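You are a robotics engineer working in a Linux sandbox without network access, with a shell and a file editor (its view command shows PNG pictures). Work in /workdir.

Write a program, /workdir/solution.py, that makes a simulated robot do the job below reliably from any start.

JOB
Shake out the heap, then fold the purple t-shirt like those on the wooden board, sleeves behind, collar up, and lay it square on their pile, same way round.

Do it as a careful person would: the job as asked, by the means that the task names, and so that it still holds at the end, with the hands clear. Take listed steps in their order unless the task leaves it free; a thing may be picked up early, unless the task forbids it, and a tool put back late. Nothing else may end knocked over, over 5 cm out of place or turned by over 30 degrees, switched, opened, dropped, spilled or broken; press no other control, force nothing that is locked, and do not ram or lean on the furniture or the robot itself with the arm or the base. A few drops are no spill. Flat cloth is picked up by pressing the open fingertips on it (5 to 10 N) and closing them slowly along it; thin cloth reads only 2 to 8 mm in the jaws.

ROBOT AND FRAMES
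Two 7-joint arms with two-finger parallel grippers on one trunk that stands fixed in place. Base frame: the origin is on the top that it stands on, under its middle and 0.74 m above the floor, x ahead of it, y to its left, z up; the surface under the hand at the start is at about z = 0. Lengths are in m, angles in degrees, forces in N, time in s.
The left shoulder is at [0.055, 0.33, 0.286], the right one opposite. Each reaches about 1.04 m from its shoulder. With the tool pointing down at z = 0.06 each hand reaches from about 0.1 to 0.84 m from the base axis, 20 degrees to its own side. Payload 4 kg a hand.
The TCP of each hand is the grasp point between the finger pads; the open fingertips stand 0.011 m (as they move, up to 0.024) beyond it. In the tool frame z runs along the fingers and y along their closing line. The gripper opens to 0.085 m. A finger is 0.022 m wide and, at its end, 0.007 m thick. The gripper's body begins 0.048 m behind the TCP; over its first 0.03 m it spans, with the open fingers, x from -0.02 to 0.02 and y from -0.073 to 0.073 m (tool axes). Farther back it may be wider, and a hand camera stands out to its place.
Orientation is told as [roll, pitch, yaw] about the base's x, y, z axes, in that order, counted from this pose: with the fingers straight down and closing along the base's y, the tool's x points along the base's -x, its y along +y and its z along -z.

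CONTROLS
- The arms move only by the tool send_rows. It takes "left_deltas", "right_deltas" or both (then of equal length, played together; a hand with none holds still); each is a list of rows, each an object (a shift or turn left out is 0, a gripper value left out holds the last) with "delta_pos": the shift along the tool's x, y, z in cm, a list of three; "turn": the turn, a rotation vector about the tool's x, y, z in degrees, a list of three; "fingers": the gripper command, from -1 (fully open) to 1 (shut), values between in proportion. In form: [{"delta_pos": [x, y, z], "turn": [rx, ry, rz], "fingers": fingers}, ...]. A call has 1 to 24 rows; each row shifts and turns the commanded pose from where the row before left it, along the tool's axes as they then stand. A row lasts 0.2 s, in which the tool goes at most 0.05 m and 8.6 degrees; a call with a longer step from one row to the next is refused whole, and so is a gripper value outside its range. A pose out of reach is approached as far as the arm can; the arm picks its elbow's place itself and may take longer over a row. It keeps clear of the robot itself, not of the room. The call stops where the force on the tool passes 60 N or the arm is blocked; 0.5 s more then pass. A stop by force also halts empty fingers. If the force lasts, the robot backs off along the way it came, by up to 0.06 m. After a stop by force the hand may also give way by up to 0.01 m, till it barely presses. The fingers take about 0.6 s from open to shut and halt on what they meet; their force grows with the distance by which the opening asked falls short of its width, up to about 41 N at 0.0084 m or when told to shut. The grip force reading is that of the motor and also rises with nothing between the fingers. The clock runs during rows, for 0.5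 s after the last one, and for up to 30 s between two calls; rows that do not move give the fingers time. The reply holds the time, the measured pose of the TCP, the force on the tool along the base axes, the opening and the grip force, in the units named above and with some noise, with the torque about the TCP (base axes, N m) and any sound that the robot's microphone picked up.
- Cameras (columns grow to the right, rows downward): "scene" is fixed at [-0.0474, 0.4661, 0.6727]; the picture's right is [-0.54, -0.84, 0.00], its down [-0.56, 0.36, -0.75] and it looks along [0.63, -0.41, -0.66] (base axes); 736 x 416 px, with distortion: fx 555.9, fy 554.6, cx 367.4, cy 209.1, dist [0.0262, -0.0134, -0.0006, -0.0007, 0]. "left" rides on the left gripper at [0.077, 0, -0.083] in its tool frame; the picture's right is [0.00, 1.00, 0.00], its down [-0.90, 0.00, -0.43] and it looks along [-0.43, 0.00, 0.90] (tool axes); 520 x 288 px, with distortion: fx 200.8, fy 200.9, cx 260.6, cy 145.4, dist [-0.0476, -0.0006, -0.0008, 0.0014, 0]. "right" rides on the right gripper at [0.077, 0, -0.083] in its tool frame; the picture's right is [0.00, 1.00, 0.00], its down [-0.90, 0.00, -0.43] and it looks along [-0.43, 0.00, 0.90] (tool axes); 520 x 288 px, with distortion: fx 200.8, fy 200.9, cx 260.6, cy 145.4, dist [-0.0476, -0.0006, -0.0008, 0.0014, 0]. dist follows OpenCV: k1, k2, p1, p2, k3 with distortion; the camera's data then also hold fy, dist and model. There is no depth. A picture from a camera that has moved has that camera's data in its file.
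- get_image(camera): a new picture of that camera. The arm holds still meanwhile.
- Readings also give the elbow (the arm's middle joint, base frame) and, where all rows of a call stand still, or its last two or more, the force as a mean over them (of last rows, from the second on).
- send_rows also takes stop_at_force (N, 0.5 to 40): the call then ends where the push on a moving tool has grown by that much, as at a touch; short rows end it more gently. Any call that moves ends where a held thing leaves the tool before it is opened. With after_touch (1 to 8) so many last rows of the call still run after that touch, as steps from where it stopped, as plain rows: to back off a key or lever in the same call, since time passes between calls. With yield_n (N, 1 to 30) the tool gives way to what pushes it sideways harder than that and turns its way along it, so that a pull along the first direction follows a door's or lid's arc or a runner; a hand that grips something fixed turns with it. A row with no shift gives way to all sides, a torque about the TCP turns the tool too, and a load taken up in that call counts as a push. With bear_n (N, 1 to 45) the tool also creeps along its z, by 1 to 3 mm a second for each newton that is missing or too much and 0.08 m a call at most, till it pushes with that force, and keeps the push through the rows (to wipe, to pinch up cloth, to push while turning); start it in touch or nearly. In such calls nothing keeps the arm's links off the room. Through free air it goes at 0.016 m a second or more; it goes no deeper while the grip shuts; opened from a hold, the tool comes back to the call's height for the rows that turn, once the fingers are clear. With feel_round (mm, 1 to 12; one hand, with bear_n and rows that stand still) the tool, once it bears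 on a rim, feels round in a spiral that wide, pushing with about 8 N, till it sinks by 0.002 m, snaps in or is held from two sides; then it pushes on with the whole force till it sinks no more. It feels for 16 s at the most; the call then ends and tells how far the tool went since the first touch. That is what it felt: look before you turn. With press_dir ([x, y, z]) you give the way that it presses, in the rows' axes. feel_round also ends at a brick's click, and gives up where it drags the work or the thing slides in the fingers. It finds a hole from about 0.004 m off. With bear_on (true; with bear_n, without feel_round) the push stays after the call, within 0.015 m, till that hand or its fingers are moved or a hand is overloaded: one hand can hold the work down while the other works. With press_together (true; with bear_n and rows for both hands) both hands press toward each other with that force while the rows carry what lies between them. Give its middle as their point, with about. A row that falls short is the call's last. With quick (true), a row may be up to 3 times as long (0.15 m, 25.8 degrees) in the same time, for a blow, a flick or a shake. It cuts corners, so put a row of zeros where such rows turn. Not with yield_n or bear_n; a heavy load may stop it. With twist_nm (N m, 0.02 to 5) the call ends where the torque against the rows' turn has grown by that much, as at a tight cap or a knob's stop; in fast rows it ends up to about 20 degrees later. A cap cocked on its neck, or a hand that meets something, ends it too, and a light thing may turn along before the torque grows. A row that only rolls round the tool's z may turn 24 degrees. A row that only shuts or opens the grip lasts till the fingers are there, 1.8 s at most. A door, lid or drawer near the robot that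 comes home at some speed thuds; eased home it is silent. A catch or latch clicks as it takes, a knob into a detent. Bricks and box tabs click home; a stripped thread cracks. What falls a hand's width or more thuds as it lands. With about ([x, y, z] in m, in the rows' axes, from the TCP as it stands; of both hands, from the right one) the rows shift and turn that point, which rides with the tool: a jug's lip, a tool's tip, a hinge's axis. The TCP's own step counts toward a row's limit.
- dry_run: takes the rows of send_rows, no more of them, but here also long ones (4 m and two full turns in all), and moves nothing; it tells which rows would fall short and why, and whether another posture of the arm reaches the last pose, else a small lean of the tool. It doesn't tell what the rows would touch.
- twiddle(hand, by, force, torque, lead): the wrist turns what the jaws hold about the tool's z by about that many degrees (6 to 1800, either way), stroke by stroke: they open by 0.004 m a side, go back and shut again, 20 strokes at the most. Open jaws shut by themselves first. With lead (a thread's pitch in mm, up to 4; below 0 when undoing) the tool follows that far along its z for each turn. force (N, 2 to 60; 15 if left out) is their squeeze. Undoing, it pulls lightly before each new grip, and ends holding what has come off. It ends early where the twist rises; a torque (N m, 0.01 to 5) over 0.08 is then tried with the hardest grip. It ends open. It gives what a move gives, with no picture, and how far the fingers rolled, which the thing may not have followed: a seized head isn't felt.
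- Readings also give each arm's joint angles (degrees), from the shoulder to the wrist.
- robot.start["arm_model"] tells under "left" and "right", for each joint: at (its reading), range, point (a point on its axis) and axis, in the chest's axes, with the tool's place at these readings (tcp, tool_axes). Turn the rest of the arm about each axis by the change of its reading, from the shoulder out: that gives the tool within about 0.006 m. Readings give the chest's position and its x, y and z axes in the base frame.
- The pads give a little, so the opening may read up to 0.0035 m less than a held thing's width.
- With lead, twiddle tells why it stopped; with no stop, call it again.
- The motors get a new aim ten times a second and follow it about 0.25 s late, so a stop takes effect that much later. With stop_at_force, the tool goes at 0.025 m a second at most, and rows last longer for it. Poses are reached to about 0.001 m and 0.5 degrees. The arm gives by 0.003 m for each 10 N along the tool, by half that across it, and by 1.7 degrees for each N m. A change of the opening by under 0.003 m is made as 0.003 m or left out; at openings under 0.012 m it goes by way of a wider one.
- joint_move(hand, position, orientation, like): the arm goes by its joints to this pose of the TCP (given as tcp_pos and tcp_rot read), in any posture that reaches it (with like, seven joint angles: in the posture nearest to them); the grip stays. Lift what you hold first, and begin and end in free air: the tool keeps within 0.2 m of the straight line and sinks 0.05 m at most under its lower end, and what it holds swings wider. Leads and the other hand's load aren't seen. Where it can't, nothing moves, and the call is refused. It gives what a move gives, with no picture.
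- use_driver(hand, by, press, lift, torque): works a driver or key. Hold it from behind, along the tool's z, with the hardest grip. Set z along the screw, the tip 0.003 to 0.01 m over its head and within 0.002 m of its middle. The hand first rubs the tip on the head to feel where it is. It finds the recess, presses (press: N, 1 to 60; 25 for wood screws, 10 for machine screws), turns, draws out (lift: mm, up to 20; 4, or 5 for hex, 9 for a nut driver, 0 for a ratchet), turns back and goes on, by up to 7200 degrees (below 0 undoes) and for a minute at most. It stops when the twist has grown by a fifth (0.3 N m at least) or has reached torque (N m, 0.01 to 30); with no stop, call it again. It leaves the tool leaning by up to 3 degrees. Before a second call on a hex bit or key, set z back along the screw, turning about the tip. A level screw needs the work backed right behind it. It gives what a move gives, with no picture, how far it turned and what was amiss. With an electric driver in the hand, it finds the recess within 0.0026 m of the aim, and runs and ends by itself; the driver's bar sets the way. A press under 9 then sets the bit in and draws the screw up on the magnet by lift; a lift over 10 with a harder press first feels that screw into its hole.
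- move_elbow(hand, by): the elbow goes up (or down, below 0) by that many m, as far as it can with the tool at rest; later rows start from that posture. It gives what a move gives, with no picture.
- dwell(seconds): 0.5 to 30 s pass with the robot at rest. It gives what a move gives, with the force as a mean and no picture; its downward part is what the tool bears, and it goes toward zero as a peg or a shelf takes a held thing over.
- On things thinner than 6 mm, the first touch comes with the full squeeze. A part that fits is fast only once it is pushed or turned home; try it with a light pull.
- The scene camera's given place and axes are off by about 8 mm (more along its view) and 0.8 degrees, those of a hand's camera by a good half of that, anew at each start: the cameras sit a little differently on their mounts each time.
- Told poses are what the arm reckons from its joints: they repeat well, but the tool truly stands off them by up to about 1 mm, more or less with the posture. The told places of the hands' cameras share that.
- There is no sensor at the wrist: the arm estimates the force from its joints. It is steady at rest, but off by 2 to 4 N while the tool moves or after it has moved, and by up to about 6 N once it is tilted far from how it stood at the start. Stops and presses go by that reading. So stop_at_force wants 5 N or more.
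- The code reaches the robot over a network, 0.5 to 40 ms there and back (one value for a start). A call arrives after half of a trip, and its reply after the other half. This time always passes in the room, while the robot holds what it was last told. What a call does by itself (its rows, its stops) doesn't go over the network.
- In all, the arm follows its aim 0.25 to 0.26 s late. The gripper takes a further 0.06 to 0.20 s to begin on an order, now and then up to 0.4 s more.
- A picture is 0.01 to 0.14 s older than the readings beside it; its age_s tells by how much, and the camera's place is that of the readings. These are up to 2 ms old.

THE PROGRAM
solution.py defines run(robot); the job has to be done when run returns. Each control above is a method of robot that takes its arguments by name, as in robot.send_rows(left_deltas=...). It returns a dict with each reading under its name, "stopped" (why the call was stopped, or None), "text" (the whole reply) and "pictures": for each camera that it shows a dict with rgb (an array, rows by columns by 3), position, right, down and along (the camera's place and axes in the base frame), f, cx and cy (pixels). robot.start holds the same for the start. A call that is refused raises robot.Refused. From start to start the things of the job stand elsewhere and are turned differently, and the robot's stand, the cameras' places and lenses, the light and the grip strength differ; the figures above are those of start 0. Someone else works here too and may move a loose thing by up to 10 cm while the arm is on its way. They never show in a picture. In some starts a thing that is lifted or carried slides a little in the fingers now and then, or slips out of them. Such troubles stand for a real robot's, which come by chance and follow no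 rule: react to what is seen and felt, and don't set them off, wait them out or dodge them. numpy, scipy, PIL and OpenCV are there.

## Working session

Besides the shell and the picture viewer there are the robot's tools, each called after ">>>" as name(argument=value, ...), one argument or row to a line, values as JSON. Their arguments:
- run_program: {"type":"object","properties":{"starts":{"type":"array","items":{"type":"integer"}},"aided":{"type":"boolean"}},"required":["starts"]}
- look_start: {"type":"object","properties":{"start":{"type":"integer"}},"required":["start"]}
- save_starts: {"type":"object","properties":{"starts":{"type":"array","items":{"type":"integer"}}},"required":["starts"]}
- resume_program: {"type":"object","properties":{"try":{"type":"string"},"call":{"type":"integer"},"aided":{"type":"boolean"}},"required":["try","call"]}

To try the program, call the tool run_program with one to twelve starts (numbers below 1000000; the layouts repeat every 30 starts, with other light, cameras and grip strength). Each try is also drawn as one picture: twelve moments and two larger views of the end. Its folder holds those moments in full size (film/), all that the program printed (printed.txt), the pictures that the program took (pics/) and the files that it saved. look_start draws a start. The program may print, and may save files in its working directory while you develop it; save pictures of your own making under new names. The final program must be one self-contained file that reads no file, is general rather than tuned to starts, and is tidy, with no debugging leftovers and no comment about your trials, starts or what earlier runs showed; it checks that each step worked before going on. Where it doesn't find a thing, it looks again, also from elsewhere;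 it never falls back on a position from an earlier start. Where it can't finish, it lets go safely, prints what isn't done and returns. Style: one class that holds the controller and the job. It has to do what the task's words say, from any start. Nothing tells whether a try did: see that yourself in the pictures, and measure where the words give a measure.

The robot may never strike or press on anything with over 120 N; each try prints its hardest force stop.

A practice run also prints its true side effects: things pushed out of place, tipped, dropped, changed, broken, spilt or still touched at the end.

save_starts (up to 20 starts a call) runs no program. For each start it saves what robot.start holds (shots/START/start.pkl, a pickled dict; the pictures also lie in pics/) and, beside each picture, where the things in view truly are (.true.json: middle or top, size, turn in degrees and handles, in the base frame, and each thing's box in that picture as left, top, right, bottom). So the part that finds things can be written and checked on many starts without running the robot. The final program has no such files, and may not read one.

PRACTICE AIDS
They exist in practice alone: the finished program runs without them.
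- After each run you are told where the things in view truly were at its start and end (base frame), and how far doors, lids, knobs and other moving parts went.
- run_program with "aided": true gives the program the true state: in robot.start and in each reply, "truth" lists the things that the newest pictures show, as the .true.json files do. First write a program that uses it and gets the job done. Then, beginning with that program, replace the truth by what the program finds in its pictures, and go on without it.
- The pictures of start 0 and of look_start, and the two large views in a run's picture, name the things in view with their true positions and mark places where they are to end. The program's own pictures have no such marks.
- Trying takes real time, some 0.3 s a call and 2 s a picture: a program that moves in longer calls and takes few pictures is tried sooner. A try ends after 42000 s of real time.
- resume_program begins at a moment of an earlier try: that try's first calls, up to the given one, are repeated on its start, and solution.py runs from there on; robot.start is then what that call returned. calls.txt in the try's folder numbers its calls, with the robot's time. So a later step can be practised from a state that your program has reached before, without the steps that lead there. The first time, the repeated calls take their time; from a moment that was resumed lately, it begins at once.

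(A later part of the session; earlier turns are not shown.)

```bash
cd /workdir && cat dev/dbg.py dev/fake.py dev/f.sh dev/see.py dev/top.py dev/sheet.sh dev/k1.py; ls runs/013_start1 runs/013_start1/pics; cat runs/013_start1/calls.txt | cut -c1-150
```

```text
# ---- dev harness
FAKE=bool(__import__('os').environ.get('FAKE'))
import time as _time, json as _json, pickle as _pickle
np.set_printoptions(precision=3,suppress=True,linewidth=200)
_ARM={'arm_model': {'left': {'at': [-94.68, -24.51, -62.26, 112.91, -21.89, 79.83, -141.24], 'range': [[-175.0, 175.0], [-126.0, 126.0], [-175.0, 175.0], [2.0, 145.0], [-175.0, 175.0], [-117.0, 117.0], [-175.0, 175.0]], 'point': [[0.06, 0.33, -0.1283], [0.0546, 0.3296, 0.0], [0.0554, 0.2421, 0.1915], [0.0659, 0.1502, 0.3806], [0.2293, 0.2738, 0.3415], [0.3107, 0.339, 0.3228], [0.3108, 0.3389, 0.1553]], 'axis': [[0.0, 0.0, -1.0], [-0.9967, -0.0816, 0.0], [0.0338, -0.4134, 0.9099], [-0.5297, 0.7646, 0.3671], [0.7675, 0.6163, -0.1763], [-0.6261, 0.7798, 0.0002], [0.0001, 0.0003, -1.0]], 'slides': [False, False, False, False, False, False, False], 'tcp': [0.3108, 0.3389, 0.0133], 'tool_axes': [[-1.0, -0.0001, -0.0001], [-0.0001, 1.0, 0.0003], [0.0001, 0.0003, -1.0]]}, 'right': {'at': [51.75, 26.92, 0.88, 74.52, -0.41, 78.53, 129.1], 'range': [[-175.0, 175.0], [-126.0, 126.0], [-175.0, 175.0], [2.0, 145.0], [-175.0, 175.0], [-117.0, 117.0], [-175.0, 175.0]], 'point': [[0.06, -0.33, -0.1283], [0.0642, -0.3333, 0.0], [0.1282, -0.2625, 0.1876], [0.1822, -0.1837, 0.3752], [0.3061, -0.0211, 0.3338], [0.3715, 0.0595, 0.3127], [0.3714, 0.0597, 0.1453]], 'axis': [[0.0, 0.0, 1.0], [-0.7853, 0.6191, 0.0], [-0.2803, -0.3556, -0.8916], [-0.7768, 0.6297, -0.0069], [-0.6183, -0.7605, 0.1984], [-0.7759, 0.6308, 0.0001], [-0.0002, -0.0004, 1.0]], 'slides':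 [False, False, False, False, False, False, False], 'tcp': [0.3714, 0.0598, 0.0032], 'tool_axes': [[-1.0, 0.0003, -0.0002], [0.0003, 1.0, 0.0004], [0.0002, 0.0004, -1.0]]}}, 'chest axes': [[1.0, -0.0002, 0.0], [0.0002, 1.0, 0.0], [0.0, 0.0, 1.0]], 'chest position': [0.0, -0.0, 0.286]}
class Rob:
    def __init__(s,r,n0=0):
        s.r=r; s.Refused=r.Refused; s.start=dict(r.start); s.n=n0; s.t0=_time.time(); s.job=None; s.truth=r.start.get('truth'); s.quiet=False
        if 'arm_model' not in s.start or s.start['time_s']>0: s.start.update(_ARM)
    def __getattr__(s,name):
        def f(**kw):
            L=getattr(s.r,name)(**kw); s.n+=1; j=s.job; T=j.to_table if j else np.eye(3)
            if name=='get_image':
                s.truth=L.get('truth') or s.truth; msg=''
                for t in L.get('truth') or []:
                    if 'own_corners' in t: msg=f"own {(np.array(t['own_corners'])@T.T).round(3).tolist()} neck {(T@t['neck']).round(3)} open {t['lies_open']}"
                print(f"#{s.n} pic {kw['camera']}",msg); return L
            hs=[h for h in HANDS if h+'_deltas' in kw or kw.get('hand')==h]
            ex=' '.join(l for l in L['text'].split('\n') if 'reach' in l or 'sound' in l or 'heard' in l)
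            if not s.quiet or ex or L['stopped']: print(f"#{s.n} t{L['time_s']} rt{_time.time()-s.t0:.0f} {name[:4]}",*[f"{h[0]}{T@L[h+'_tcp_pos']} q{np.round(L[h+'_joint angles']).astype(int).tolist()} Fz{L[h+'_wrist_force'][2]} w{L[h+'_grip_width']}" for h in hs],L['stopped'] or '',ex)
            return L
        return f
class Dev(ShirtFolder):
    def __init__(s,robot,walls=None,n0=0):
        s.fixed=walls; r=Rob(robot,n0); super().__init__(r); r.job=s
    def find_corner(s):
        if s.fixed is not None: return turn(45*UP),np.array(s.fixed)
        T,w=super().find_corner(); print('walls',w,azimuth(T[:,0])); return T,w
    def plan(s,*a,**k):
        t=_time.process_time(); s.verdict=(9,0,0)
        try: return super().plan(*a,**k)
        finally: print('  plan flaw %.2f cost %.0f tries %d'%s.verdict,f'in {_time.process_time()-t:.1f}s')
    def sim(s,h,q,poses):
        q=q[None]
        for p,R in poses:
            for _ in range(2):
                tip,tool,_,J=s.forward(h,q); e=np.hstack([p-tip,np.radians(turn_of(R@tool.transpose(0,2,1)))])
                q=q+np.degrees(np.linalg.pinv(J[0].T)@e[0])
        return q[0]
    def send(s,rows,*a,**k):
        pred={}
        for h,r in rows.items():
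            kn=[s.aim[h]]+list(r); pred[h]=s.sim(h,s.joints(h),[(a_[0]+(b[0]-a_[0])*t,turn(turn_of(b[1]@a_[1].T)*t)@a_[1]) for a_,b in zip(kn,kn[1:]) for t in (.25,.5,.75,1)])
        ok=super().send(rows,*a,**k)
        for h in rows:
            d=s.joints(h)-pred[h]
            if np.abs(d).max()>3: print('  ctrl off',h,d.round())
        return ok
    def refine(s,Q,t,slip=12.):
        r=super().refine(Q,t,slip)
        if slip<12: print('  mended %.2f'%r[2])
        return r
    def play(s,*a,**k):
        super().play(*a,**k)
        d=np.hstack([s.joints(h) for h in HANDS])-s.last_knot
        if np.abs(d).max()>4: print('  posture off',d.round())
    def true(s):
        t=[t for t in s.robot.truth if 'own_corners' in t][0]
        return np.array(t['own_corners'])@s.to_table.T,s.to_table@t['neck'],s.to_table@t['centre']
V=lambda *a:np.array(a,float)

import sys as _sys, traceback as _tb, os as _os
def run(robot):
    if not _os.environ.get('FAKE'): _sys.stdout=open('log.txt','w',buffering=1)
    try: exp(robot)
    except Exception as e:
        print(''.join(_tb.format_exception(e)[-4:])); _sys.__stdout__.write('ERR %r\n'%e)
_LAY={0.311:0,0.3567:1,0.2557:2,0.2924:3,0.2492:4,0.3289:5,0.4042:6,0.307:7,0.2041:8,0.2354:9,0.2643:10,0.2322:11,0.3621:12,0.2457:13,0.2537:14,0.2822:15,0.2154:16,0.2437:17,0.3123:18,0.2339:19}
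def layout(robot): return _LAY[min(_LAY,key=lambda k:abs(k-robot.start['left_tcp_pos'][0]))]
_PILES={0:(-.323,-.239,-115),1:(-.23,-.138,-120),2:(-.381,-.341,-141),5:(-.264,-.25,-141),6:(-.229,-.127,-124),7:(-.307,-.239,-128),8:(-.381,-.271,-125),9:(-.398,-.305,-144),10:(-.334,-.318,-122),17:(-.392,-.324,-134),3:(-.42,-.35,-147)}
def pile_of(L):
    x,y,a=_PILES[L]; return turn(45*UP)@V(x,y,.047),a+135.
def why(c):
    fl,fa=c.flaws; k=fl.argmax(); n=(fa.shape[1]-70)//2
    names=['p']*3+['R']*6+['rwall']*19+['lwall']*19+['post']*19+['table']*18+['self']*10+['lim']*7+['nat']*2+['q6']+['floor']*19+['up']+['sing']*3+['q4']
    names=['L'+x for x in names]+['R'+x for x in names]+['arms']*19+['col']*30+['brush']*20+['span']
    o=np.argsort(-np.abs(fa[k]))[:4]; return f'knot {k}/{len(fl)} '+' '.join(f'{names[i]}{i-names.index(names[i])}:{fa[k,i]:.1f}' for i in o)
# kinematics-only stand-in to check motion plans
import sys,pickle; sys.path.insert(0,'/workdir/dev')
from lib import *
class Fake:
    class Refused(Exception): pass
    def __init__(s,i=0,q=None):
        s.start=pickle.load(open(f'/workdir/shots/{i}/start.pkl','rb')); s.L=dict(s.start); s.arm={h:Arm(h) for h in HANDS}
        s.start['truth']=json.load(open(f'/workdir/shots/{i}/pics/000_left.true.json'))['things']
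        if q:
            for h in q: s.set(h,np.array(q[h],float))
            s.start.update(s.L)
        s.cmd={h:(np.array(s.L[h+'_tcp_pos']),Rm(*s.L[h+'_tcp_rot'])) for h in HANDS}
    def set(s,h,q):
        t,R,_,_=s.arm[h].fk(q); s.L[h+'_tcp_pos']=list(t); s.L[h+'_tcp_rot']=list(rpy(R)); s.L[h+'_joint angles']=list(q)
    def send_rows(s,left_deltas=None,right_deltas=None,**kw):
        s.L=dict(s.L); s.L['text']=''
        for h,rows in (('left',left_deltas),('right',right_deltas)):
            if not rows: continue
            p,R=s.cmd[h]; q=s.L[h+'_joint angles']
            for r in rows:
                k=3 if kw.get('quick') else 1
                assert np.linalg.norm(r['delta_pos'])<=5*k and np.linalg.norm(r['turn'])<=8.6*k,r
                p=p+R@np.array(r['delta_pos'])/100; R=R@Rot.from_rotvec(np.radians(r['turn'])).as_matrix()
                q,ok=s.arm[h].ik(p,R,q)
                if not ok: s.L['text']='out of reach'; p,R=s.arm[h].fk(q)[:2]; break
            s.cmd[h]=(p,R); s.set(h,q)
        s.L['time_s']=round(s.L['time_s']+.5+.2*len(left_deltas or right_deltas),1)
        return s.L
    def joint_move(s,hand,position,orientation,like=None):
        q,ok=s.arm[hand].ik(np.array(position),Rm(*orientation),like,200)
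        s.L=dict(s.L); s.set(hand,q); s.cmd[hand]=s.arm[hand].fk(q)[:2]; return s.L
    def move_elbow(s,**k): return s.L
    def dwell(s,seconds): return s.L
    def get_image(s,camera): return s.start
if __name__=='__main__':
    import os; os.environ['FAKE']='1'
    g={}; exec(open('/workdir/solution.py').read(),g); g['run'](Fake(int(sys.argv[1]),eval(sys.argv[2]) if len(sys.argv)>2 else None))
#!/bin/bash
# f.sh L... : fake-run solution.py, summary
export OMP_NUM_THREADS=1 OPENBLAS_NUM_THREADS=1; cd /workdir
one(){ echo "L$1 $(python3 dev/fake.py $1 2>&1 | grep -E "plan f|knot|ERR|off|mend|NOTE|Error" | grep -v '^ *File' | cut -c1-110 | tr '\n' ';' | sed 's/  plan flaw//g;s/ cost / c/g;s/ tries / n/g;s/ in / /g')"; }
export -f one; printf '%s\n' "$@" | xargs -P2 -I{} bash -c 'one {}'
# see.py pngs... : draw outline + features -> pics/t.png
import sys,os; sys.path.insert(0,'/workdir/dev')
from top import *
import glob
src=''.join(open(f).read() for f in sorted(glob.glob('/workdir/src/[0-8]*.py'))); exec(src,g); globals().update(g)
WALLS={0:(.495,.585),7:(.495,.585),11:(.495,.585),18:(.495,.585),1:(.495,.685),6:(.495,.685),12:(.495,.685),5:(.545,.635),10:(.545,.535),15:(.545,.535),14:(.545,.485)}
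for k in (2,3,4,13): WALLS[k]=(.545,.435)
for k in (8,9,16,17,19): WALLS[k]=(.495,.485)
def job(f):
    c=ShirtFolder.__new__(ShirtFolder); n=[x for x in f.split('/') if 'start' in x or x.isdigit()][0].split('start')[-1]
    c.walls=np.array(WALLS.get(int(n)%30,(.495,.585))); return c
if __name__=='__main__':
    kw=dict(x=(-.15,.56),y=(-.2,.6),res=.002); kw.update(eval('dict(%s)'%os.environ.get('K',''))); n=int(os.environ.get('C',4)); ims=[]
    for f in sys.argv[1:]:
        c=job(f); p=load(f); im=top(p,**kw); s=c.shape(p)
        px=lambda q:(int((q[0]-kw['x'][0])/kw['res']),int((kw['y'][1]-q[1])/kw['res']))
        txt=f.split('/')[-3][4:].replace('start','s')+' '+f.split('/')[-1][:-4]
        if s:
            for q,ok in zip(s.line[::3],s.plain[::3]): cv2.circle(im,px(q),0,(0,255,0) if ok else (255,0,0))
            for q,o in c.find_hem(s) or []: cv2.line(im,px(q),px(q+o*.03),(255,0,0),2)
            q,o=c.find_tip(s); cv2.line(im,px(q),px(q+o*.03),(0,0,255),2)
            e,m,u=c.find_collar(s); txt+=' e%.1f'%(e*1000)
            for sg in (1,-1): cv2.polylines(im,[np.array([px(m+sg*x*left_of(u)+y*u) for x,y in TOP_EDGE.T])],False,(255,255,0))
        cv2.putText(im,txt,(30,im.shape[0]-6),0,.45,(255,255,255)); ims.append(im)
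    ims+=[ims[0]*0]*(-len(ims)%min(n,len(ims)))
    Image.fromarray(np.vstack([np.hstack(ims[i:i+n]) for i in range(0,len(ims),n)])).save('/workdir/pics/t.png')
import sys,json,numpy as np,cv2
from PIL import Image
g={}; exec(open('/workdir/src/00_head.py').read(),g); globals().update(g)
T=turn(45*UP)
def load(png,T=T):
    d=json.load(open(png[:-4]+'.json')); d={k:(np.array(v) if isinstance(v,list) else v) for k,v in d.items()}
    d['rgb']=np.array(Image.open(png).convert('RGB'))
    for k in ('position','right','down','along'): d[k]=T@d[k]
    return d
def top(c,z=.004,x=(-.15,.56),y=(-.2,.6),res=.0015,grid=True):
    xs=np.arange(x[0],x[1],res); ys=np.arange(y[1],y[0],-res); A,B=np.meshgrid(xs,ys)
    uv=project(c,np.stack([A,B,A*0+z],-1)).astype(np.float32)
    im=cv2.remap(c['rgb'],uv[...,0],uv[...,1],cv2.INTER_CUBIC)
    if grid:
        for a in np.arange(-1,1,.1):
            i=int(round((a-x[0])/res)); j=int(round((y[1]-a)/res))
            if 0<=i<im.shape[1]: im[::3,i]=(0,255,255); cv2.putText(im,'%.1f'%a,(i+2,12),0,.4,(255,255,0))
            if 0<=j<im.shape[0]: im[j,::3]=(0,255,255); cv2.putText(im,'%.1f'%a,(2,j-2),0,.4,(255,255,0))
    return im
if __name__=='__main__':
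    import os
    kw=eval('dict(%s)'%os.environ.get('K','')); n=int(os.environ.get('C',3))
    ims=[top(load(f),**kw) for f in sys.argv[1:]]
    for im,f in zip(ims,sys.argv[1:]): cv2.putText(im,f.split('/')[-3][4:]+' '+f.split('/')[-1][:-4],(30,im.shape[0]-6),0,.45,(255,255,255))
    ims+=[ims[0]*0]*(-len(ims)%min(n,len(ims)))
    Image.fromarray(np.vstack([np.hstack(ims[i:i+n]) for i in range(0,len(ims),n)])).save('/workdir/pics/t.png')
#!/bin/bash
# sheet.sh RUN cam first cols starts... : one row per start of that camera's top views -> pics/t.png
cd /workdir; r=$1; cam=$2; first=$3; n=$4; shift 4; fs=""
for s in "$@"; do l=($(ls runs/${r}_start$s/pics/*_$cam.png | tail -n +$((first+1)))); for i in $(seq 0 $((n-1))); do fs="$fs ${l[$i]:-${l[-1]}}"; done; done
K=${K:-res=.0028} C=$n python3 dev/see.py $fs
def exp(robot):
    c=Dev(robot); L=layout(robot); pc,pa=pile_of(L); u=toward(pa); v=toward(pa+90)
    X1=c.walls[0]-.07; X0=X1-.33; Yh=min(c.walls[1]-.14,.33)
    print('pile',pc,pa)
    G=lambda p,az,sh=.04,h=.5,t=60:Goal(V(*p),down(az),sh,t,t,t,h)
    for route in _os.environ.get('ROUTE','RL'):
        st=[{'left':Goal(V(X0,Yh,.1),down(90),.001,8,1,20,0,True),'right':Goal(V(X1,Yh,.1),down(90),.001,8,1,20,0,True)},
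            {'left':Goal(V(X0,Yh,.0),down(90),.001,8,1,20),'right':Goal(V(X1,Yh,0),down(90),.001,8,1,20)},
            {'left':G((X0,Yh-.1,.3),90,.01),'right':G((X1,Yh-.1,.3),90,.01)}]
        if route=='R':
            W=[((.08,.2,.6),(.38,.08,.6),70),((.12,.12,.85),(.25,-.15,.75),30),((.12,-.03,.98),(.22,-.3,.82),20),((.06,-.15,.98),(.2,-.42,.85),30),((-.1,-.17,.93),(.16,-.35,.82),60)]
        else:
            W=[((.0,.2,.6),(.33,.2,.6),90),((-.12,.13,.8),(.18,.2,.88),100),((-.3,.06,.9),(0,.15,.98),110),((-.42,-.05,.9),(-.14,.08,.98),120),((-.42,-.22,.85),(-.14,-.1,.95),110)]
        st+=[{'left':G(l,a),'right':G(r,a)} for l,r,a in W]
        def over(y,z,sh,t): return {h:G(pc+u*s*.165+v*y+UP*z,pa+90,sh,max(z,.01),t) for h,s in zip(HANDS,(-1,1))}
        st+=[over(.08,.52,.01,60),over(-.05,.39,.002,50),over(-.14,.29,.002,40),over(.0,.16,.002,30),over(.14,.02,.001,15)]
        try: legs=c.plan(st,HANDS)
        except Setback: print(route,'FAIL',why(c)); continue
        print(route,'ok',why(c))
        if _os.environ.get('V'):
            for l in legs: print(l[-1].round())
runs/013_start1:
calls.txt
film
film.png
log.txt
pics
printed.txt
solution.py

runs/013_start1/pics:
000_left.json
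000_left.png
000_right.json
000_right.png
000_scene.json
000_scene.png
002_left.json
002_left.png
003_right.json
003_right.png
004_scene.json
004_scene.png
011_scene.json
011_scene.png
015_left.json
015_left.png
022_scene.json
022_scene.png
027_left.json
027_left.png
034_scene.json
034_scene.png
039_left.json
039_left.png
040_right.json
040_right.png
041_scene.json
041_scene.png
048_scene.json
048_scene.png
053_left.json
053_left.png
054_right.json
054_right.png
055_scene.json
055_scene.png
062_scene.json
062_scene.png
071_left.json
071_left.png
072_right.json
072_right.png
073_scene.json
073_scene.png
1 4.5 s send_rows
2 4.5 s get_image
3 4.6 s get_image
4 4.7 s get_image
5 8.8 s send_rows
6 11.7 s send_rows
7 15.1 s send_rows
8 18.6 s send_rows
9 18.6 s get_image
10 22.3 s send_rows
11 24.0 s send_rows
12 24.0 s get_image
13 27.9 s send_rows
14 30.2 s send_rows
15 33.6 s send_rows
16 36.1 s send_rows
17 36.2 s get_image
18 40.2 s send_rows
19 41.7 s send_rows
20 44.3 s send_rows
21 44.3 s get_image
22 48.1 s send_rows
23 50.4 s send_rows
24 54.0 s send_rows
25 56.6 s send_rows
26 56.6 s get_image
27 60.9 s send_rows
28 62.4 s send_rows
29 65.6 s send_rows
30 65.6 s get_image
31 65.7 s get_image
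32 65.8 s get_image
33 71.3 s send_rows
34 73.7 s send_rows
35 78.0 s send_rows
36 80.5 s send_rows
37 80.6 s get_image
38 85.4 s send_rows
39 87.9 s send_rows
40 91.3 s send_rows
41 91.3 s get_image
42 91.4 s get_image
43 91.5 s get_image
44 95.9 s send_rows
45 98.8 s send_rows
46 102.1 s send_rows
47 104.7 s send_rows
48 104.7 s get_image
49 108.4 s send_rows
50 113.0 s send_rows
51 116.9 s send_rows
52 118.5 s send_rows
53 119.4 s send_rows
54 122.8 s send_rows
55 122.8 s get_image
56 122.9 s get_image
57 123.0 s get_image
```

View /workdir/start0/pics/000_scene.png

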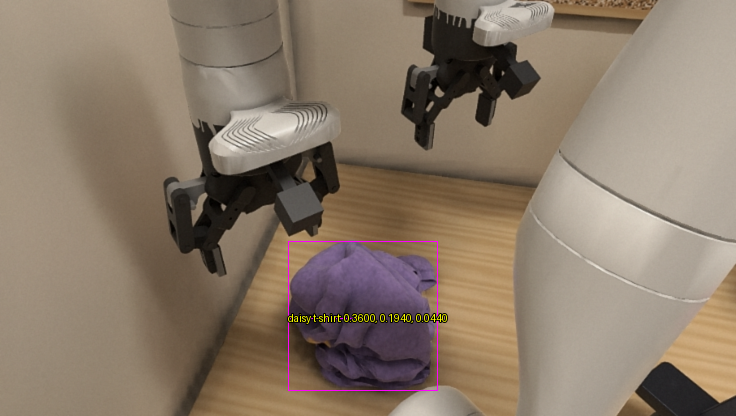

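```bash
cd /workdir && C=3 python3 dev/see.py runs/013_start{0,1,5,8,9,10}/pics/053_left.png; grep -h COLLAR runs/013_start{0,1,5,8,9,10}/log.txt; for s in 0 1 5 8 9 10; do grep -n "pic scene" runs/013_start$s/log.txt | cut -c1-200 | sed -n 7p; done
```

```text
COLLAR 0.007369746425676768 [0.333 0.423 0.   ] 39.402037644436895
COLLAR 0.008562755783471359 [0.327 0.427 0.   ] 42.29296575261284
COLLAR 0.007893954036092317 [0.362 0.419 0.   ] 46.85369810115922
COLLAR 0.0077431433840899865 [0.342 0.079 0.   ] -80.11470149139744
COLLAR 0.009955461382123333 [0.097 0.145 0.   ] -137.4954725800007
COLLAR 0.007371513656610911 [0.41  0.339 0.   ] 43.26108771262992
64:#43 pic scene own [[0.115, 0.495, 0.056], [0.382, 0.193, 0.031], [0.408, 0.122, 0.001], [0.069, 0.503, 0.001]] neck [0.084 0.181 0.002] open 0.41
63:#43 pic scene own [[0.144, 0.523, 0.06], [0.386, 0.175, 0.048], [0.426, 0.178, 0.001], [0.106, 0.492, 0.001]] neck [0.106 0.187 0.002] open 0.36
61:#43 pic scene own [[0.194, 0.489, 0.038], [0.445, 0.231, 0.054], [0.389, 0.134, 0.001], [0.047, 0.468, 0.001]] neck [0.101 0.194 0.002] open 0.44
63:#43 pic scene own [[0.168, 0.397, 0.051], [0.418, 0.149, 0.055], [0.407, 0.124, 0.001], [0.057, 0.416, 0.002]] neck [0.115 0.153 0.002] open 0.33
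61:#43 pic scene own [[0.135, 0.398, 0.029], [0.355, 0.156, 0.033], [0.402, 0.052, 0.007], [0.048, 0.426, 0.015]] neck [0.087 0.17  0.002] open 0.38
58:#43 pic scene own [[0.218, 0.5, 0.052], [0.45, 0.171, 0.061], [0.448, 0.107, 0.001], [0.094, 0.446, 0.001]] neck [0.127 0.138 0.002] open 0.41
```

View /workdir/pics/t.png

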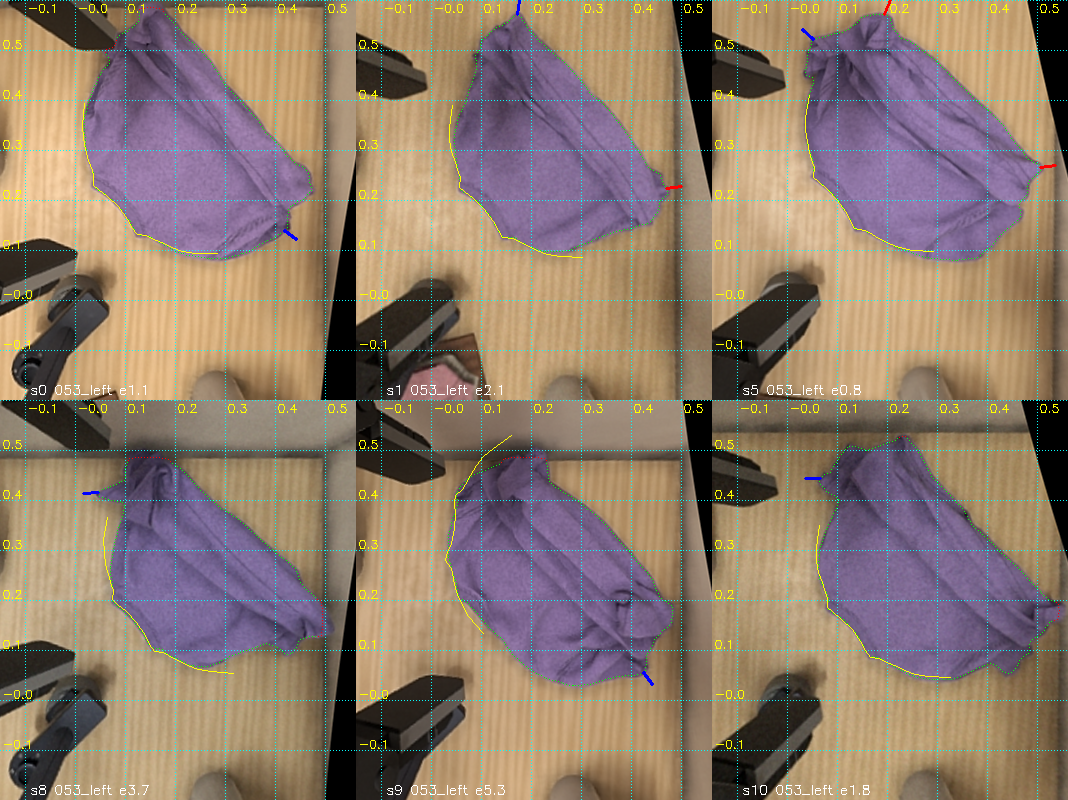

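View /workdir/runs/013_start1/film.png

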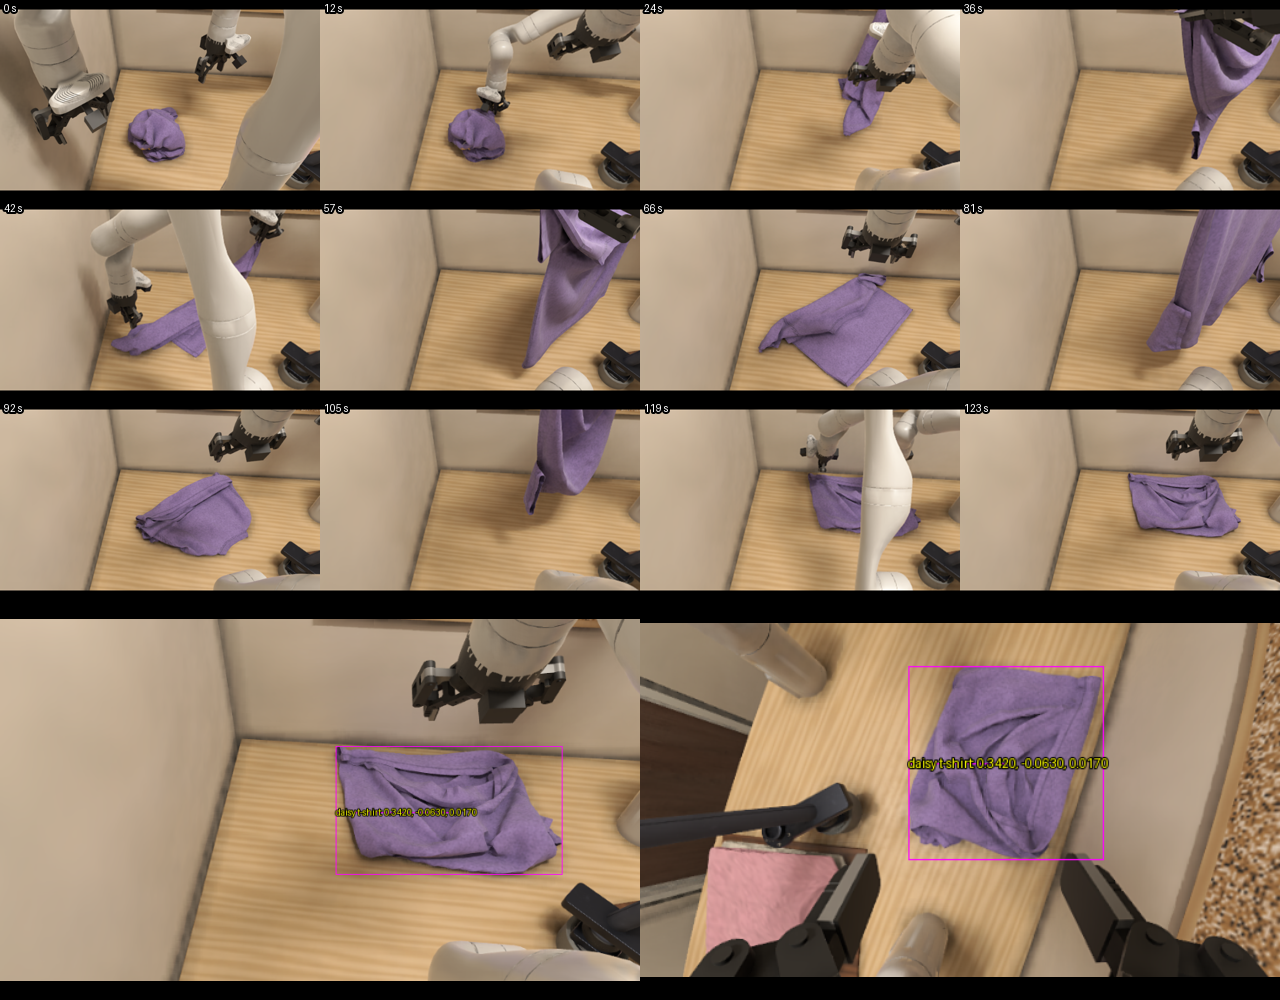

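```bash
cd /workdir && ls runs/014_start0/pics runs/014_start1/pics; cat dev/e9.py; cat runs/013_start1/log.txt | cut -c1-260 | tail -32; cat shots/1/pics/000_left.true.json | head -c 2500
```

```text
runs/014_start0/pics:
000_left.json
000_left.png
000_right.json
000_right.png
000_scene.json
000_scene.png
002_right.json
002_right.png

runs/014_start1/pics:
000_left.json
000_left.png
000_right.json
000_right.png
000_scene.json
000_scene.png
002_right.json
002_right.png
def exp(robot):
    c=Job(robot); mid=V(-.04,-.4,0)
    for k,(dz,dx) in enumerate(((.55,0),(.52,0),(.42,0))):
        c.go({'right':c.viewing(at(mid,dz),at(mid,0)+.1*toward(45),225)._replace(shift=.01,spin=10,tilt=5,lean=3)},openings={'right':.085})
        s=c.shape(c.picture('right'),pink,.045,(-.4,-.85),(.3,-.03)); p=c.measure_packet(s); mid=p.middle
        t=[t for t in c.robot.truth if 'pink' in t['name']][0]
        print('PILE',k,(p.middle-c.to_table@t['centre'])[:2],'az %.1f'%(azimuth(c.to_table.T@p.up)-t['yaw']-90),'L %.3f W %.3f'%(p.length,p.width),s.plain.mean().round(2),'true',(c.to_table@t['centre']).round(3),t['yaw']+135,t['size'],t['foot_top_z'])
  ctrl off right [-5. -0. -6. -0.  6.  0. -7.]
#35 t78.0 rt1520 send l[-0.042  0.304  0.732] q[-5, -44, -16, 71, 4, 88, -102] Fz-4.4 w0.0035 r[0.258 0.009 0.733] q[46, -37, -22, 77, 28, 82, 31] Fz-1.6 w0.0035  
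  posture off [ 1.  0.  0. -0. -0.  0. -0. -9. -2.  2. -0. -9. -4.  7.]
#36 t80.5 rt1548 send l[-0.041  0.304  0.731] q[-5, -44, -16, 71, 3, 87, -102] Fz-3.5 w0.0035 r[0.257 0.008 0.732] q[45, -37, -22, 77, 28, 82, 32] Fz-1.5 w0.0035  
#37 pic scene own [[-0.021, 0.317, 0.721], [0.266, 0.033, 0.72], [0.247, -0.012, 0.21], [-0.059, 0.321, 0.231]] neck [0.104 0.196 0.124] open 0.09
  mended 0.15
#38 t85.4 rt1603 send l[0.148 0.507 0.126] q[0, 31, -12, 102, 4, 53, -106] Fz-0.2 w0.0032 r[0.41  0.206 0.128] q[41, 31, 9, 104, 10, 51, 62] Fz-0.3 w0.0035  
#39 t87.9 rt1629 send l[0.147 0.509 0.126] q[0, 32, -12, 102, 4, 54, -106] Fz0.5 w0.03 r[0.411 0.204 0.125] q[41, 31, 9, 104, 10, 51, 62] Fz-1.4 w0.0297  
  plan flaw 0.60 cost 10 tries 1 in 0.2s
#40 t91.3 rt1632 send l[0.077 0.29  0.441] q[26, -26, -4, 106, -10, 74, 6] Fz-0.8 w0.0853 r[0.29  0.051 0.442] q[40, -30, 6, 109, -8, 74, 20] Fz-0.6 w0.0853  
#41 pic left own [[0.144, 0.523, 0.06], [0.386, 0.175, 0.048], [0.426, 0.178, 0.001], [0.106, 0.492, 0.001]] neck [0.106 0.187 0.002] open 0.36
#42 pic right own [[0.144, 0.523, 0.06], [0.386, 0.175, 0.048], [0.426, 0.178, 0.001], [0.106, 0.492, 0.001]] neck [0.106 0.187 0.002] open 0.36
#43 pic scene own [[0.144, 0.523, 0.06], [0.386, 0.175, 0.048], [0.426, 0.178, 0.001], [0.106, 0.492, 0.001]] neck [0.106 0.187 0.002] open 0.36
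COLLAR 0.008562755783471359 [0.327 0.427 0.   ] 42.29296575261284
  plan flaw 0.60 cost 225 tries 1 in 1.2s
#44 t95.9 rt1643 send l[0.188 0.515 0.044] q[21, 40, 8, 106, -2, 35, -90] Fz0.0 w0.0505 r[0.401 0.28  0.044] q[30, 44, -5, 95, 12, 44, 58] Fz1.6 w0.0505  
#45 t98.8 rt1688 send l[0.19  0.516 0.033] q[21, 41, 8, 106, -2, 34, -89] Fz14.5 w0.0073 r[0.399 0.282 0.035] q[30, 45, -5, 95, 12, 42, 58] Fz20.4 w0.0073  
#46 t102.1 rt1724 send l[0.058 0.342 0.721] q[51, -28, -8, 70, 29, 88, -126] Fz-3.8 w0.0059 r[0.281 0.115 0.721] q[-5, -30, -35, 69, 7, 78, 65] Fz-3.0 w0.0049  
#47 t104.7 rt1744 send l[0.058 0.341 0.722] q[51, -28, -8, 71, 29, 87, -126] Fz-3.0 w0.0059 r[0.281 0.114 0.72 ] q[-4, -30, -35, 69, 8, 78, 64] Fz-2.6 w0.0049  
#48 pic scene own [[0.047, 0.349, 0.695], [0.255, 0.102, 0.624], [0.37, 0.1, 0.382], [0.075, 0.32, 0.23]] neck [0.263 0.119 0.209] open 0.13
#49 t108.4 rt1777 send l[0.341 0.395 0.607] q[52, 3, 19, 66, 2, 64, -81] Fz-1.5 w0.0051 r[0.341 0.075 0.607] q[-36, -34, -47, 74, 6, 92, 37] Fz-1.8 w0.0049  
#50 t113.0 rt1821 send l[0.1   0.399 0.324] q[52, -9, 27, 112, 3, 65, -72] Fz-1.6 w0.0051 r[0.109 0.08  0.324] q[-29, -11, -83, 104, -20, 77, 1] Fz-2.1 w0.0043  
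  ctrl off right [ 10.  20. -14.  -0.  17. -14. -24.]
  mended 0.56
#51 t116.9 rt1859 send l[0.428 0.399 0.047] q[38, 47, 9, 95, -29, 15, -54] Fz0.4 w0.0049 r[0.428 0.085 0.047] q[-105, -50, -124, 125, -26, 30, 54] Fz0.0 w0.0049  
#52 t118.5 rt1873 send l[0.428 0.398 0.048] q[38, 47, 8, 96, -29, 14, -54] Fz-0.7 w0.03 r[0.428 0.085 0.047] q[-105, -50, -124, 125, -26, 30, 54] Fz-0.5 w0.0297  
#53 t119.4 rt1880 send l[0.428 0.398 0.108] q[42, 41, 14, 94, -27, 23, -57] Fz-2.2 w0.03 r[0.428 0.086 0.107] q[-99, -44, -114, 123, -20, 40, 52] Fz-1.6 w0.0297  
  plan flaw 0.60 cost 51 tries 1 in 0.2s
#54 t122.8 rt1882 send l[0.078 0.294 0.441] q[46, -26, 7, 107, -3, 72, 4] Fz-0.9 w0.0853 r[0.307 0.067 0.437] q[-104, 29, -146, 104, 2, 76, 21] Fz-0.4 w0.0848  
#55 pic left own [[0.411, 0.432, 0.025], [0.351, 0.106, 0.039], [0.223, 0.012, 0.027], [0.27, 0.378, 0.001]] neck [0.298 0.103 0.002] open 0.36
#56 pic right own [[0.411, 0.432, 0.025], [0.351, 0.106, 0.039], [0.223, 0.012, 0.027], [0.27, 0.378, 0.001]] neck [0.298 0.103 0.002] open 0.36
#57 pic scene own [[0.411, 0.432, 0.025], [0.351, 0.106, 0.039], [0.223, 0.012, 0.027], [0.27, 0.378, 0.001]] neck [0.298 0.103 0.002] open 0.36
{"time_s": 0.0, "things": [{"name": "daisy t-shirt", "centre": [0.413, 0.259, 0.044], "corners": [[0.392, 0.356, 0.062], [0.302, 0.231, 0.003], [0.491, 0.119, 0.007], [0.537, 0.303, 0.009]], "top_z": 0.144, "own_corners": [[0.363, 0.18, 0.004], [0.405, 0.279, 0.002], [0.467, 0.118, 0.012], [0.324, 0.241, 0.001]], "lies_open": 0.12, "neck": [0.506, 0.328, 0.004], "box": [103, 66, 197, 164]}]}
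```

```bash
cd /workdir && K="x=(-.35,.25),y=(-.65,-.02),res=.001,z=.045" C=2 python3 dev/top.py runs/014_start{1,5}/pics/002_right.png; cat runs/014_start1/log.txt | cut -c1-250
```

```text
walls [0.498 0.694] 45.00000000000001
  plan flaw 0.60 cost 13 tries 1 in 0.2s
#1 t4.8 rt4 send l[0.001 0.553 0.365] q[-1, -2, 11, 98, -2, 77, -135] Fz-0.8 w0.0853 r[-0.001 -0.361  0.449] q[69, -26, -51, 90, -34, 96, 56] Fz-0.6 w0.0853  
#2 pic right own [[0.129, 0.384, 0.004], [0.089, 0.484, 0.002], [0.247, 0.414, 0.012], [0.059, 0.4, 0.001]] neck [0.126 0.59  0.004] open 0.12
PILE 0 [-0.001  0.001] az 1.2 L 0.357 W 0.284 1.0 true [-0.065 -0.26   0.037] 15.0 [0.286, 0.372, 0.02] [0.028, 0.047]
  plan flaw 0.60 cost 7 tries 1 in 0.2s
#3 t7.6 rt6 send l[0.028 0.529 0.366] q[2, -2, 7, 98, -1, 77, -135] Fz-1.3 w0.0853 r[-0.051 -0.147  0.509] q[65, -27, -32, 92, -23, 79, 71] Fz-0.3 w0.0853  right hand out of reach, approached as far as the arm can: row 5 (row 5: the arm would meet th
  ctrl off right [ -4. -14.  12.  -3.   0.  -9.   3.]
  File "solution.py", line 860, in play
    super().play(*a,**k)
    ~~~~~~~~~~~~^^^^^^^^
  File "solution.py", line 546, in play
    self.move({hand: list(zip(P, R))[1:2 * count + 1] for hand, (P, R) in poses.items()},
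    ~~~~~~~~~^^^^^^^^^^^^^^^^^^^^^^^^^^^^^^^^^^^^^^^^^^^^^^^^^^^^^^^^^^^^^^^^^^^^^^^^^^^^
              speed, spin, ease, lasts[:2 * count], openings)
              ^^^^^^^^^^^^^^^^^^^^^^^^^^^^^^^^^^^^^^^^^^^^^^^
  File "solution.py", line 524, in move
    raise Setback("a move was cut short: %s" % (self.reading["stopped"] or "out of reach"))
<run_path>.Setback: a move was cut short: out of reach
```

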